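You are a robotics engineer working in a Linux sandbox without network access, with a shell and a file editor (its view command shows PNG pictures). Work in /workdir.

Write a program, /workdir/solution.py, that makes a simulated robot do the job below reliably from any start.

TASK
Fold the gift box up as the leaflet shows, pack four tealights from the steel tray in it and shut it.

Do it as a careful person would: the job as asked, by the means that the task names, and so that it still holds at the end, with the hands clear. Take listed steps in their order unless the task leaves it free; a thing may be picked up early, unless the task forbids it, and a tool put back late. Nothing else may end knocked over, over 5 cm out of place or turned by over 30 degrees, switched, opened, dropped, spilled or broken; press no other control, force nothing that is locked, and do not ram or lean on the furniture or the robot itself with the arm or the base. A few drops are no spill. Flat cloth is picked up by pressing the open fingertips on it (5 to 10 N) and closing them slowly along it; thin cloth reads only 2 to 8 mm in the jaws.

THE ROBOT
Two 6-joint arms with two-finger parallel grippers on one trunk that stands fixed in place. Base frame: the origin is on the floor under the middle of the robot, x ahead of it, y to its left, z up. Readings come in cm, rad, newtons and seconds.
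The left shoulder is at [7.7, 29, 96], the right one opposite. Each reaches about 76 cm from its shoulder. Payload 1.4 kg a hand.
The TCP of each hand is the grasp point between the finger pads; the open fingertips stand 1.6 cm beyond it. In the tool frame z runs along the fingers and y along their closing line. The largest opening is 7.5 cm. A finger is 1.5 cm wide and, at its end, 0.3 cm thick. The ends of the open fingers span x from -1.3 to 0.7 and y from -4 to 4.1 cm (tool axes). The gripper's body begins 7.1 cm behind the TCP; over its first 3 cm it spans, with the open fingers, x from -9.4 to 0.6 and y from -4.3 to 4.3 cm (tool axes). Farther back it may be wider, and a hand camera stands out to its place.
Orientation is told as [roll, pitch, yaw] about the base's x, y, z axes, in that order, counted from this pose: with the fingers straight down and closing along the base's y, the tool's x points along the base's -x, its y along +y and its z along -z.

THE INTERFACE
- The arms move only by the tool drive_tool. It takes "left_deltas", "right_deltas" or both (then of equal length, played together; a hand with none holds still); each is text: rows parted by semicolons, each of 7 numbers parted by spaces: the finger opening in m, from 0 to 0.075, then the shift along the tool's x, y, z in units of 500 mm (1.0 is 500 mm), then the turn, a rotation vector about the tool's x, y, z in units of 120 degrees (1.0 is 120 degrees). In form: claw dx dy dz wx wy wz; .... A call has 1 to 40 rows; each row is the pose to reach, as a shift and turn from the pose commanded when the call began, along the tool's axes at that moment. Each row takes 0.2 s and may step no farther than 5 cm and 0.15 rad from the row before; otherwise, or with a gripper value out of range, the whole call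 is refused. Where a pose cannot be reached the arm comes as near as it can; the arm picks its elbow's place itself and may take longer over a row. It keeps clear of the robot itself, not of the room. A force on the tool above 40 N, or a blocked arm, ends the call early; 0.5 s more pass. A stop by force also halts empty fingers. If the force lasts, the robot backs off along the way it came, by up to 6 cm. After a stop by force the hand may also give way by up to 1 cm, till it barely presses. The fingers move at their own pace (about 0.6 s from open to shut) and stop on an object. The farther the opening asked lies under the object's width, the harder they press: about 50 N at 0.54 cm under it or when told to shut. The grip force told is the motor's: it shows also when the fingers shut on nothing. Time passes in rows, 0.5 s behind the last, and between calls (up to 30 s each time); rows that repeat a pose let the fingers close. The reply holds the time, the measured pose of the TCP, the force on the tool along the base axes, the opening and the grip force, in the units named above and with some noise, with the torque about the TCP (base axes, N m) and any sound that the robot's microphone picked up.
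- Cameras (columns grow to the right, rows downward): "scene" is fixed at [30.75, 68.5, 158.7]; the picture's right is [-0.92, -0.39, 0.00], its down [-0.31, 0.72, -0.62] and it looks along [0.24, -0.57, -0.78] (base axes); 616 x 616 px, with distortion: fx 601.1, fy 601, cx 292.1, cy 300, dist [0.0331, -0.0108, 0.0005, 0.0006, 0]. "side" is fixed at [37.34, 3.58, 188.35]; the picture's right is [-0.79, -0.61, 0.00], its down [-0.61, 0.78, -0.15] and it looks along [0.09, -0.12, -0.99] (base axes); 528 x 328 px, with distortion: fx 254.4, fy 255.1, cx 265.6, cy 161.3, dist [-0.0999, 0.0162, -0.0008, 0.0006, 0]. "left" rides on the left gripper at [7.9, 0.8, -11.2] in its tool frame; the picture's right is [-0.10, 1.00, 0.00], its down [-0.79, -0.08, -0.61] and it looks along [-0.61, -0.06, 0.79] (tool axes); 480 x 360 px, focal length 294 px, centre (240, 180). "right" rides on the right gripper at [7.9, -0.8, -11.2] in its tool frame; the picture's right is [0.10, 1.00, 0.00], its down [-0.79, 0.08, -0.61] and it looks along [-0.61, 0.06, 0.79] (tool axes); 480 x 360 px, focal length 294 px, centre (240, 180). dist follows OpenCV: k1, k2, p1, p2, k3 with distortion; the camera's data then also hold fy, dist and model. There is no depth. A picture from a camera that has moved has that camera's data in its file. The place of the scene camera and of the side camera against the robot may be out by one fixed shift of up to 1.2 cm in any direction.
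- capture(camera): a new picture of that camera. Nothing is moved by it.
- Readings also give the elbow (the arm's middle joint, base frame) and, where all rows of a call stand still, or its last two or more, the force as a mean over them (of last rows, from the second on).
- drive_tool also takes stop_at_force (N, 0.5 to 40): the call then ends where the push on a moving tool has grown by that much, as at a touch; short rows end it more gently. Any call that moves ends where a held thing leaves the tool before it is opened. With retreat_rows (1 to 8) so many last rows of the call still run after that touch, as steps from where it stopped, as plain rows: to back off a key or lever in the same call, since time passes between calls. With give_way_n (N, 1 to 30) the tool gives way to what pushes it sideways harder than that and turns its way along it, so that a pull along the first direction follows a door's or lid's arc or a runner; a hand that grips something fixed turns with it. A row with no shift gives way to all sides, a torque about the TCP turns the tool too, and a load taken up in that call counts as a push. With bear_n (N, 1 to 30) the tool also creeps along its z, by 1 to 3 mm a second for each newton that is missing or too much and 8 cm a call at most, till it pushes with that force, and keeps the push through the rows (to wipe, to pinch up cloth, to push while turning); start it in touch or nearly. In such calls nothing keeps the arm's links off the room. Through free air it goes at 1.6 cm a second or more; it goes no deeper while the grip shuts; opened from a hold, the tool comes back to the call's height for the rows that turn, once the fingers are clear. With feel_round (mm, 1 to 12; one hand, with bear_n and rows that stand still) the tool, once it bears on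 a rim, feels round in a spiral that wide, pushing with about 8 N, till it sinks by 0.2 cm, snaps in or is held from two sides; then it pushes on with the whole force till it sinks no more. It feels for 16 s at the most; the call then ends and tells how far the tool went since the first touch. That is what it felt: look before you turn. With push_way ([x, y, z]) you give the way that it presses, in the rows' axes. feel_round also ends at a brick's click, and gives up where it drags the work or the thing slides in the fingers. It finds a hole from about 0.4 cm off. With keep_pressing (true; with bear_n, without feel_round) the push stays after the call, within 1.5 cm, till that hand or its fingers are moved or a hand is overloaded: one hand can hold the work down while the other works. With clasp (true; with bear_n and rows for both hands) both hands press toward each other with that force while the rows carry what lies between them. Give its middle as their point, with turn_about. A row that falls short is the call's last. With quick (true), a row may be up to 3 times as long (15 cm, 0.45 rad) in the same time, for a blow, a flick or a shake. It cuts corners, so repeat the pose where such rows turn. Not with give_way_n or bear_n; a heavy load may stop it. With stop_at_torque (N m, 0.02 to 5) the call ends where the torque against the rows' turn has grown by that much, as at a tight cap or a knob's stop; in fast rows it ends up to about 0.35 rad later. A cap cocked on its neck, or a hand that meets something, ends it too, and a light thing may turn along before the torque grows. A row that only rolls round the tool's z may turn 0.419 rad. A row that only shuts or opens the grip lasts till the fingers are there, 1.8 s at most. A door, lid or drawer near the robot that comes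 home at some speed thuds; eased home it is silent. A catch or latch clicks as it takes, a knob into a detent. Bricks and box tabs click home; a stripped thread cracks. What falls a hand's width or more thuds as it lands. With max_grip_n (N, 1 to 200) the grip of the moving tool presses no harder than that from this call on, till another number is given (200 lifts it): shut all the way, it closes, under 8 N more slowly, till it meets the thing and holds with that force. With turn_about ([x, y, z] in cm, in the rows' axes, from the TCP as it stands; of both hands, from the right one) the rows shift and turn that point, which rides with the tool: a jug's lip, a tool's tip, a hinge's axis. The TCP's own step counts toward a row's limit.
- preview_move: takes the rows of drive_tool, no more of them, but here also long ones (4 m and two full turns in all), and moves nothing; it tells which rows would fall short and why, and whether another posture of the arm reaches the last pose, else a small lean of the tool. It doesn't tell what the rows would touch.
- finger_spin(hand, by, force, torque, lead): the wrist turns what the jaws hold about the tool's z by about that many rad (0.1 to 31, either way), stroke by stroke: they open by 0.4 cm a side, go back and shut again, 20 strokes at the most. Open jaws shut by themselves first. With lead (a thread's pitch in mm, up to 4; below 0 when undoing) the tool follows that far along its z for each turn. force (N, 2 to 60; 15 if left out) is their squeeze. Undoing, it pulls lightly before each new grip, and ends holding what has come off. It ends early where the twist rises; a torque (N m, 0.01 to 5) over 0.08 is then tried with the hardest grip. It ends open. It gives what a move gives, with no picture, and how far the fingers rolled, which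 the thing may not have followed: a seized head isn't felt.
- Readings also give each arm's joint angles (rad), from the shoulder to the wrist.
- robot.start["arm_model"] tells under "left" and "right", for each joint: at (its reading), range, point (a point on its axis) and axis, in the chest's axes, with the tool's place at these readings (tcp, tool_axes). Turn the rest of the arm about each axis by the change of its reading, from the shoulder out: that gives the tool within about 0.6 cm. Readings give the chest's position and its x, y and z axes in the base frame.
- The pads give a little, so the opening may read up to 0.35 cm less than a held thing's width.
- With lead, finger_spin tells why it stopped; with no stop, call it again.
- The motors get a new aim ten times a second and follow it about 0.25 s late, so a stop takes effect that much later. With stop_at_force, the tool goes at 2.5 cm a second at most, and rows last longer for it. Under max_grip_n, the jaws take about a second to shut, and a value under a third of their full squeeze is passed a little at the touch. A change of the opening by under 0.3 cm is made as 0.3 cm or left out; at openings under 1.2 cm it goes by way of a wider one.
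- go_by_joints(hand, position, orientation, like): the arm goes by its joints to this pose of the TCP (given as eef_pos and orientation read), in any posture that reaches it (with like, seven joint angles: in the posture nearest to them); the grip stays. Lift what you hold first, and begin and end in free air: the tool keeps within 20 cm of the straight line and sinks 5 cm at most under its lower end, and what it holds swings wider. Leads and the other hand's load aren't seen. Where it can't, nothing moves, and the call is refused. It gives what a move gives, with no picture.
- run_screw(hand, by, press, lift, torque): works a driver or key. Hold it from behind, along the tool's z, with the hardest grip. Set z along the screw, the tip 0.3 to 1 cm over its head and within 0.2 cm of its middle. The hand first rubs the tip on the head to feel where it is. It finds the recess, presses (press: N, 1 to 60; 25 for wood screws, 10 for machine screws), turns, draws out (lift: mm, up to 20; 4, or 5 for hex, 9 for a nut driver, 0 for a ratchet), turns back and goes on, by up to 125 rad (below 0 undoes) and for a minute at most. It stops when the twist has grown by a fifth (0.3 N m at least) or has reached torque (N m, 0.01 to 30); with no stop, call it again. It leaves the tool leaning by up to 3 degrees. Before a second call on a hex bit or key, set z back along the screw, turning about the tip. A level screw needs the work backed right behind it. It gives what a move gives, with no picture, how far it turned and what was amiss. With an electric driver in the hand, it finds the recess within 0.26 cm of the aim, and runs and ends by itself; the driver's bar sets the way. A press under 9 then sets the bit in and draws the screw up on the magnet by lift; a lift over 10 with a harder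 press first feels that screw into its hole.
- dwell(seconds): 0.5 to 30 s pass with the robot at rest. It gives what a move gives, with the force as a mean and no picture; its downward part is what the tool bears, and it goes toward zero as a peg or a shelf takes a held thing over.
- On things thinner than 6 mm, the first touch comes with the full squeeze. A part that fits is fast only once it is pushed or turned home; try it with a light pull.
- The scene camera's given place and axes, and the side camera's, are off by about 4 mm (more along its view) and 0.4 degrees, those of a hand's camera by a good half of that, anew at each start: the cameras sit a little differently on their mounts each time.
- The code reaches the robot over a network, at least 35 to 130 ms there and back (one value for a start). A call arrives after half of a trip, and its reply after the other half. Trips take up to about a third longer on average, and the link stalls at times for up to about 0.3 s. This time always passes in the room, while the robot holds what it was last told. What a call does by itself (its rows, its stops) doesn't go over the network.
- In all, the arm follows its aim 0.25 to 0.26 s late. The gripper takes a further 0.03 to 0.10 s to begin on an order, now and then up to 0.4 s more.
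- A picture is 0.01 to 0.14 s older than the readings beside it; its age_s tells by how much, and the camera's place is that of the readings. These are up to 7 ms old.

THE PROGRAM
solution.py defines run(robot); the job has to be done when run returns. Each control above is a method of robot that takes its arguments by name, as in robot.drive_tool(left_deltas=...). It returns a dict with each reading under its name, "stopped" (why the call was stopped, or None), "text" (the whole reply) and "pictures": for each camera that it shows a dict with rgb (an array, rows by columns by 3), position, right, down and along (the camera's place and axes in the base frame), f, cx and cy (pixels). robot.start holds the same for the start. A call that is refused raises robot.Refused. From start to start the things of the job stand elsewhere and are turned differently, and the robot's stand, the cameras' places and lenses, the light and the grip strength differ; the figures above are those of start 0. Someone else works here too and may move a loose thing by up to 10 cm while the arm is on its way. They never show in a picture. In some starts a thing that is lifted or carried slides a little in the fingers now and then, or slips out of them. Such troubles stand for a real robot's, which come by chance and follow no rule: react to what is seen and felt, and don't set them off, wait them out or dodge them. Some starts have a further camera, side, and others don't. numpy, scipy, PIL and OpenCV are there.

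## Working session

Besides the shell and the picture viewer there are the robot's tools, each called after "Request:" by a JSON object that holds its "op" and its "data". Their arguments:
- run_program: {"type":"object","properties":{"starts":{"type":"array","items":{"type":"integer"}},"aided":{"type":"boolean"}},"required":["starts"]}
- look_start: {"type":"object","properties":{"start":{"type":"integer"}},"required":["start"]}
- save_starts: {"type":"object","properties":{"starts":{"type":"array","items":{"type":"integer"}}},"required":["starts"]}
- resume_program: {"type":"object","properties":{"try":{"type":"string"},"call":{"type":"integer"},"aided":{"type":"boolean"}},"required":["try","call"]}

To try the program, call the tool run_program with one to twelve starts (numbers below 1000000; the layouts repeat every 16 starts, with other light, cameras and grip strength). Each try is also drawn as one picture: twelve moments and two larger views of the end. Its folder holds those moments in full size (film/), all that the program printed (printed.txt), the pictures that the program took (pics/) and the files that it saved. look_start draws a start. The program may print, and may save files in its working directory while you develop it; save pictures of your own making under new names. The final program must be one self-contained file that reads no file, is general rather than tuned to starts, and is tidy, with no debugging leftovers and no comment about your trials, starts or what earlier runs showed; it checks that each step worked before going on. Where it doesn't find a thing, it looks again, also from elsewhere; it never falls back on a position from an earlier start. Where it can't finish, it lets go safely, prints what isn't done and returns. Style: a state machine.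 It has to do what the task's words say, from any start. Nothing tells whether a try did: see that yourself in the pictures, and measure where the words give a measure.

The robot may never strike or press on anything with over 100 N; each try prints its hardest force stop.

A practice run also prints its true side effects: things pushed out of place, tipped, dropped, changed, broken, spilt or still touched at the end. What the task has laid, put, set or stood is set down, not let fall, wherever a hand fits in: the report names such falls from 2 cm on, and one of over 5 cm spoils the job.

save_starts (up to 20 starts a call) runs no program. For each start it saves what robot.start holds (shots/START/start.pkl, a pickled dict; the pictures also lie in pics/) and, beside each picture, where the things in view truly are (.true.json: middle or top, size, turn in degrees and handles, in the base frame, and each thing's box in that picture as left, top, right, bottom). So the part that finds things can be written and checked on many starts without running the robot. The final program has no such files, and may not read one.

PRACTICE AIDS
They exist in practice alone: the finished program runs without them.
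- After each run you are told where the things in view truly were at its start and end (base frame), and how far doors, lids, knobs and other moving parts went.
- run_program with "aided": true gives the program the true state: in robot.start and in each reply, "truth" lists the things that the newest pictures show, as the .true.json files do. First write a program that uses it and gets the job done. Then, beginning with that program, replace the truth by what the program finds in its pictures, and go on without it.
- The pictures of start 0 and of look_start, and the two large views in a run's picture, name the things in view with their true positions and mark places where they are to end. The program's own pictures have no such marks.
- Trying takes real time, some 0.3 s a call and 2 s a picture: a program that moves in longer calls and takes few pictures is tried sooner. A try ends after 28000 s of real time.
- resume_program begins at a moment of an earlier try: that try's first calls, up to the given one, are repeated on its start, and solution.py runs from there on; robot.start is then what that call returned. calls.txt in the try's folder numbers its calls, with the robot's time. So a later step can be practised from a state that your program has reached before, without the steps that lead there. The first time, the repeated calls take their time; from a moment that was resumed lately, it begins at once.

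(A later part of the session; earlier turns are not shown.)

View /workdir/runs/123_start82/film.png

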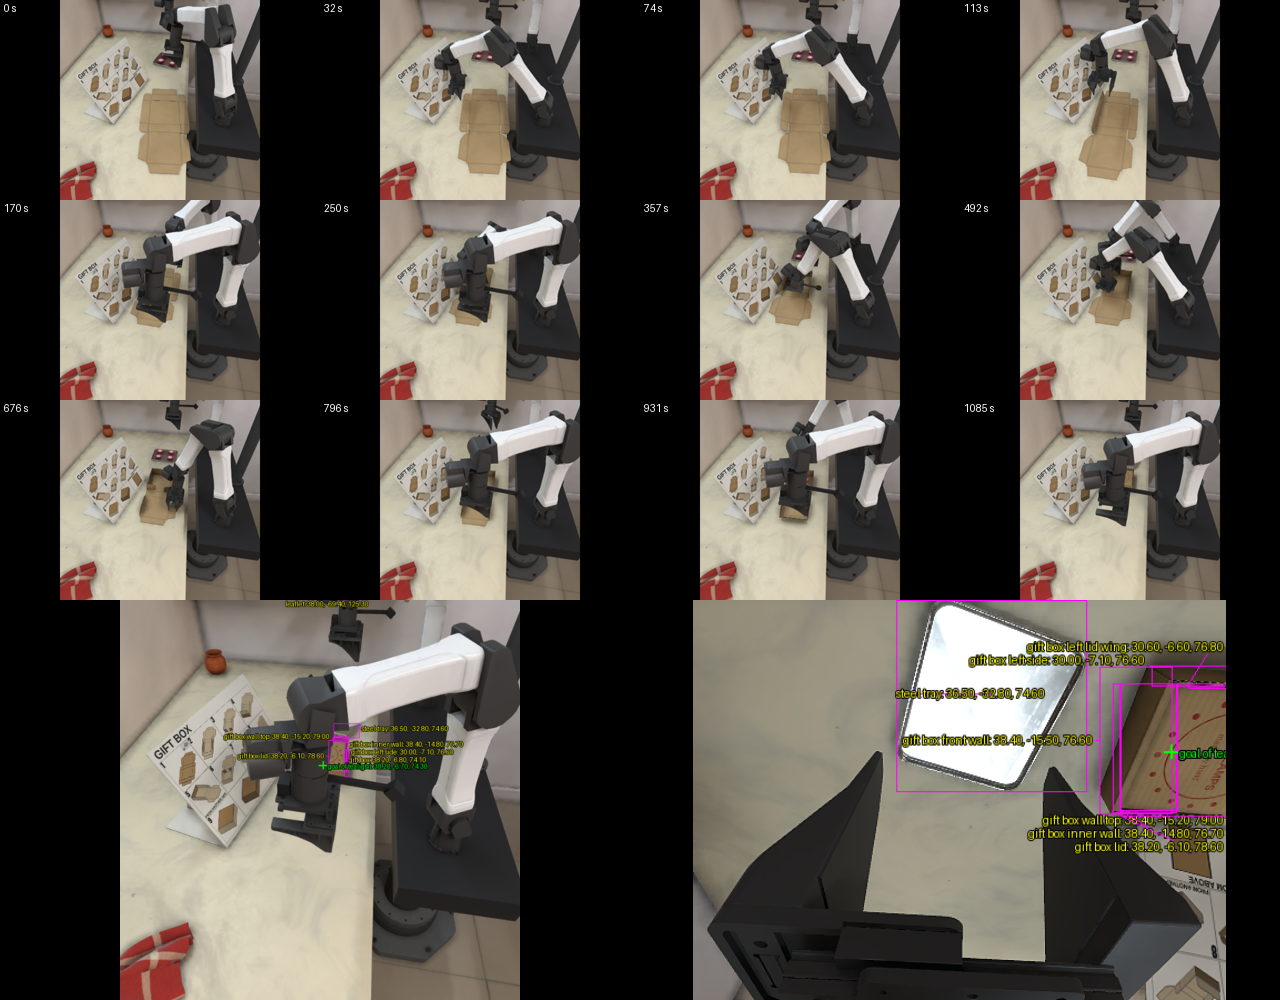

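```bash
cd /workdir && timeout 100 python - <<'E'
import cv2,glob,numpy as np
def pics(s,pat='*'): return sorted(glob.glob('/workdir/runs/123_start%d/pics/%s.png'%(s,pat)),key=lambda p:int(p.split('/')[-1].split('_')[0]))
def tile(p,t,w=320,h=240):
    im=cv2.resize(cv2.imread(p),(w,h)); cv2.putText(im,'%s %s'%(t,p.split('/')[-1][:-4]),(4,18),0,0.6,(0,0,255),2); return im
def pink(p):
    im=np.log(cv2.imread(p)[::3,::3].astype(np.float32)+8); r=im[...,2]-im[...,1]; w=im[...,2]-im[...,0]
    return ((r>.4)&(r>w+.03)).sum()
ims=[]
for s in (75,76,77,79,80,81,82,83,84,85,86,110):
    P=[p for p in pics(s) if p.endswith(('left.png','right.png'))]
    late=[p for p in P[-24:] if pink(p)>250]
    ims+=[tile(max(late[-7:],key=pink) if late else P[-2],s),tile(P[-1],s)]
cv2.imwrite('v/a.png',np.vstack([np.hstack(ims[i:i+6]) for i in range(0,24,6)]))
ims=[tile(glob.glob('/workdir/runs/123_start85/pics/%03d_*.png'%n)[0],85,400,300) for n in (271,318,341,383,397,409,451,453)]
cv2.imwrite('v/b.png',np.vstack([np.hstack(ims[i:i+4]) for i in (0,4)]))
E
grep -n "open(\|import \|truth\|pickle" solution.py; grep -niE "trial|start [0-9]|run [0-9]|debug" solution.py
```

```text
6:import re
7:from collections import Counter
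8:from contextlib import suppress
9:from itertools import cycle, product
11:import cv2
12:import numpy as np
13:from scipy import ndimage
14:from scipy.spatial.transform import Rotation
```

View /workdir/v/a.png

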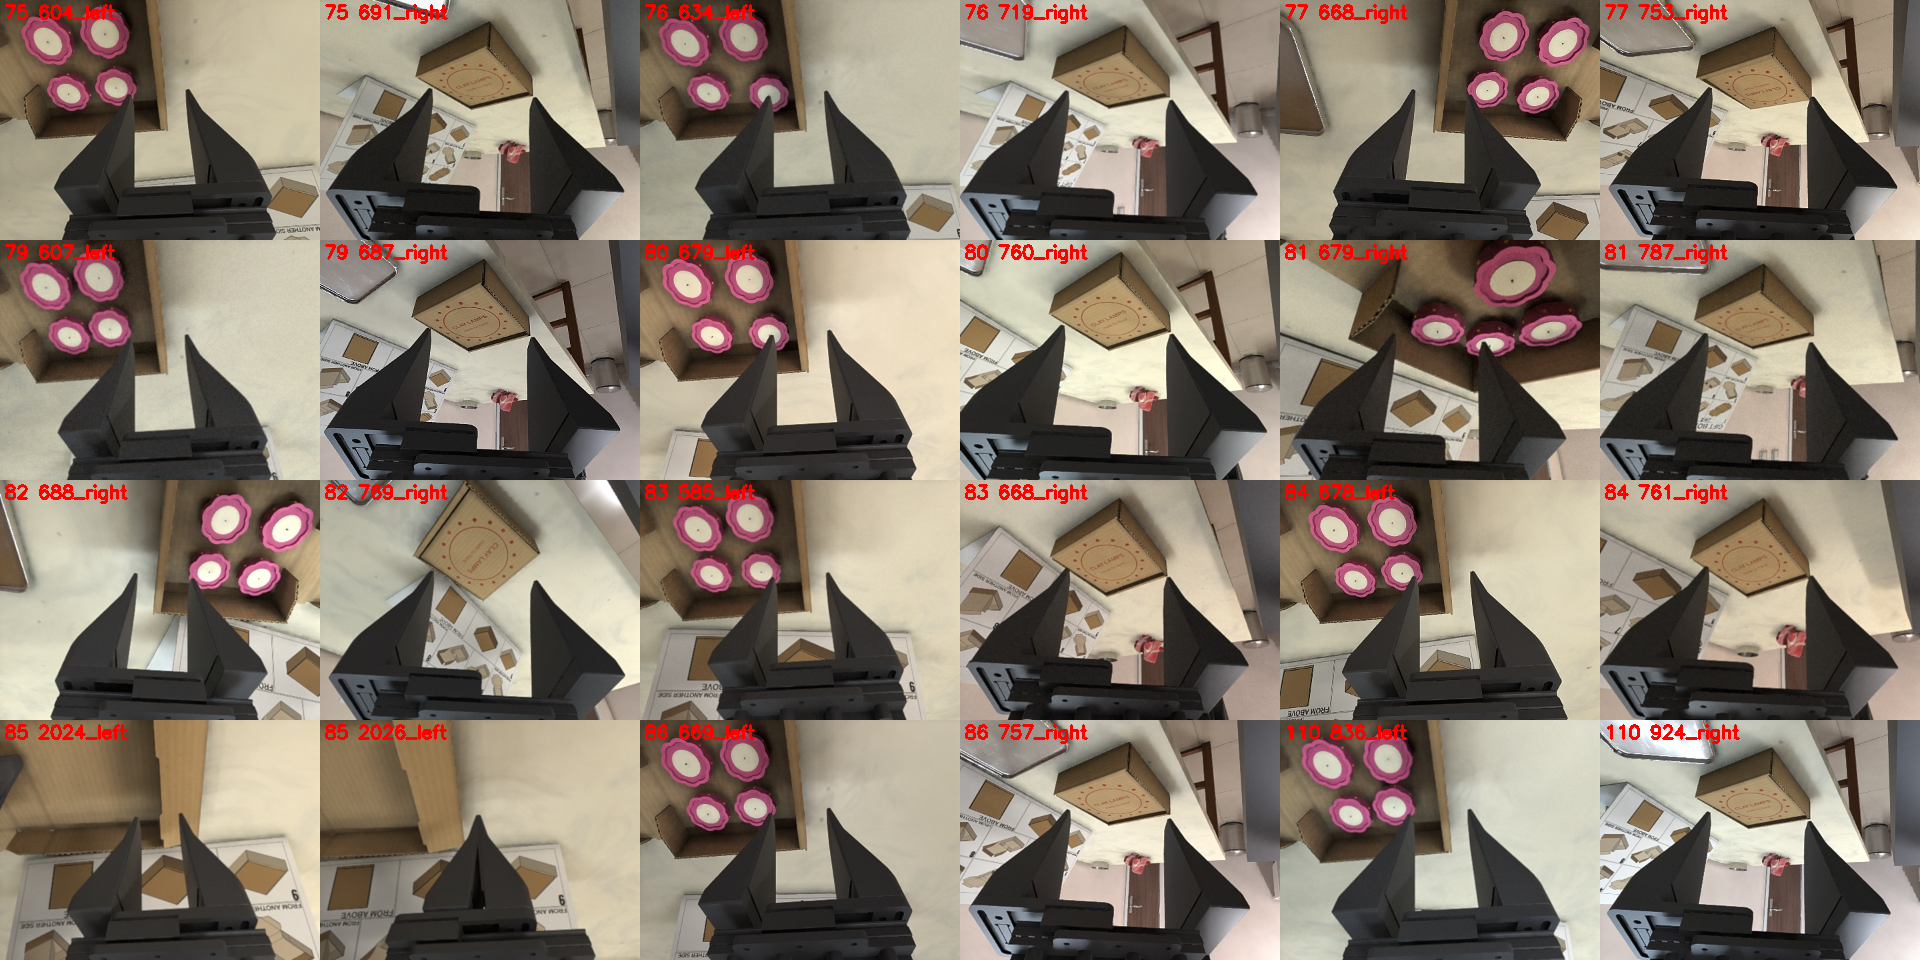

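View /workdir/v/b.png

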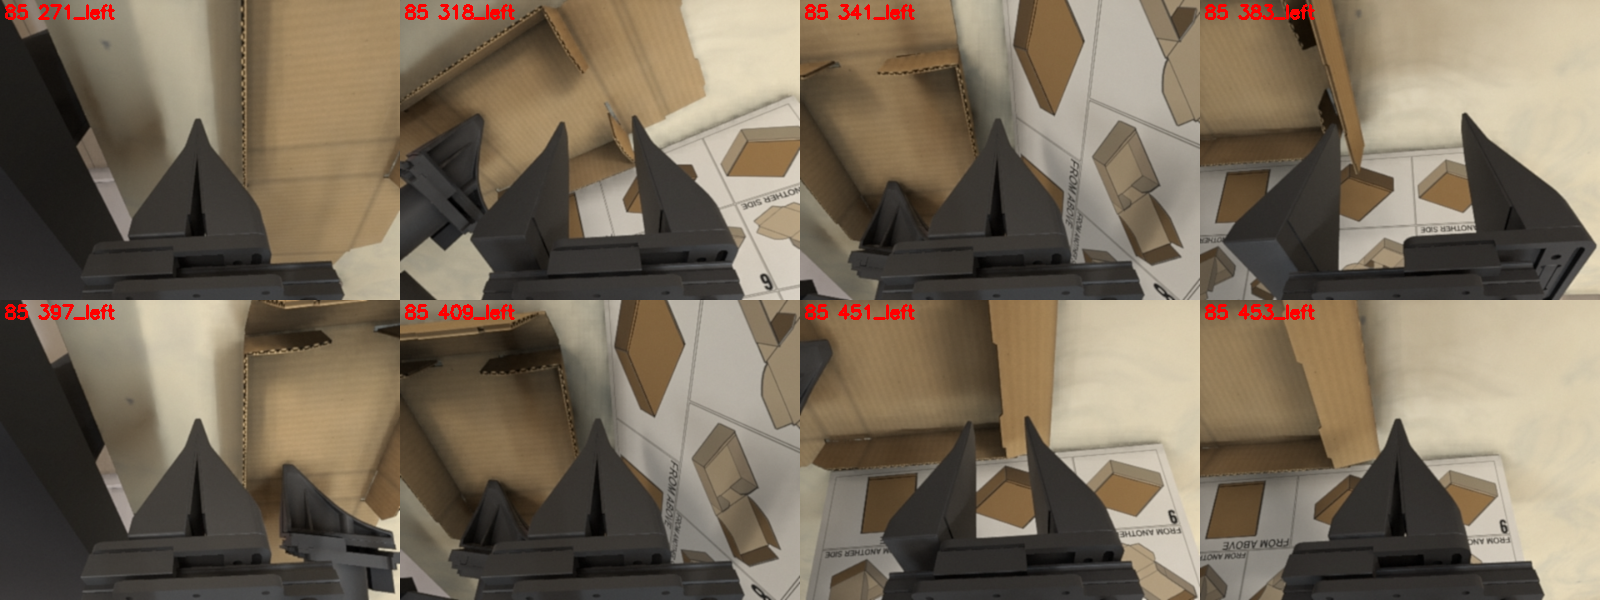

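```bash
cd /workdir && timeout 90 python - <<'E'
import cv2,glob,numpy as np
def pics(s): return sorted(glob.glob('/workdir/runs/123_start%d/pics/*_right.png'%s),key=lambda p:int(p.split('/')[-1].split('_')[0]))
def pink(im):
    im=np.log(im.astype(np.float32)+8); r=im[...,2]-im[...,1]; w=im[...,2]-im[...,0]
    return (r>.4)&(r>w+.03)
for s in (75,76,77,79,80,81,82,83,84,86,110):
    P=[p for p in pics(s) if int(p.split('/')[-1].split('_')[0])>400]
    held=[p.split('/')[-1][:3] for p in P if pink(cv2.imread(p)[110:200,195:275]).sum()>1300]
    print(s,len(held),*held)
P=[p for p in pics(81) if 600<int(p.split('/')[-1][:3])<705][-24:]
ims=[]
for p in P:
    im=cv2.resize(cv2.imread(p),(320,240)); cv2.putText(im,p.split('/')[-1][:3],(4,18),0,0.6,(0,0,255),2); ims.append(im)
while len(ims)%6: ims.append(ims[0]*0)
cv2.imwrite('v/a.png',np.vstack([np.hstack(ims[i:i+6]) for i in range(0,len(ims),6)]))
E
cmp solution.py sol123.py && echo unchanged
```

```text
75 9 521 523 527 544 549 565 571 586 592
76 8 549 556 572 577 593 600 616 621
77 10 586 588 595 610 616 631 638 653 657 665
79 8 528 532 548 552 569 573 589 594
80 6 604 608 627 643 647 667
81 13 599 601 606 618 623 627 642 646 661 666 675 679 685
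82 8 608 615 631 636 651 656 676 685
83 9 498 500 507 528 544 550 566 571 581
84 10 595 597 603 619 623 639 645 654 666 674
86 12 585 587 589 593 606 610 614 630 634 644 656 665
110 12 750 752 754 759 772 776 780 796 802 818 824 832
unchanged
```

View /workdir/v/a.png

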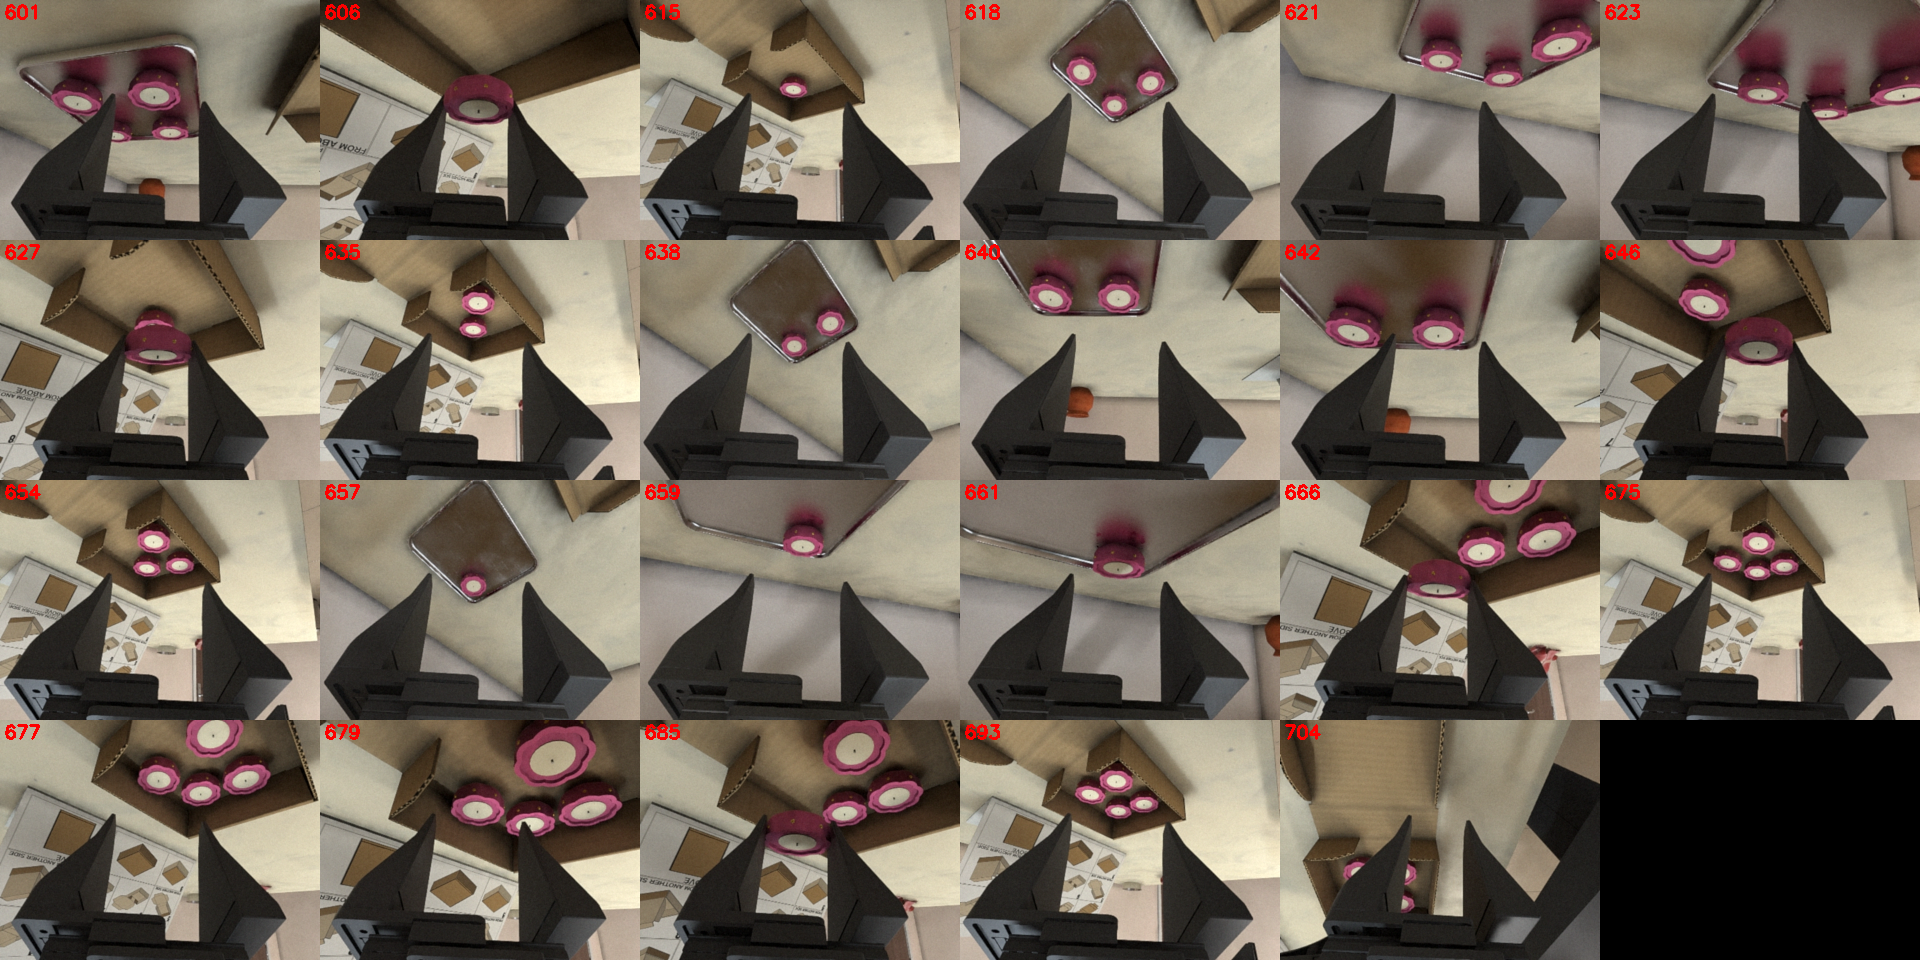

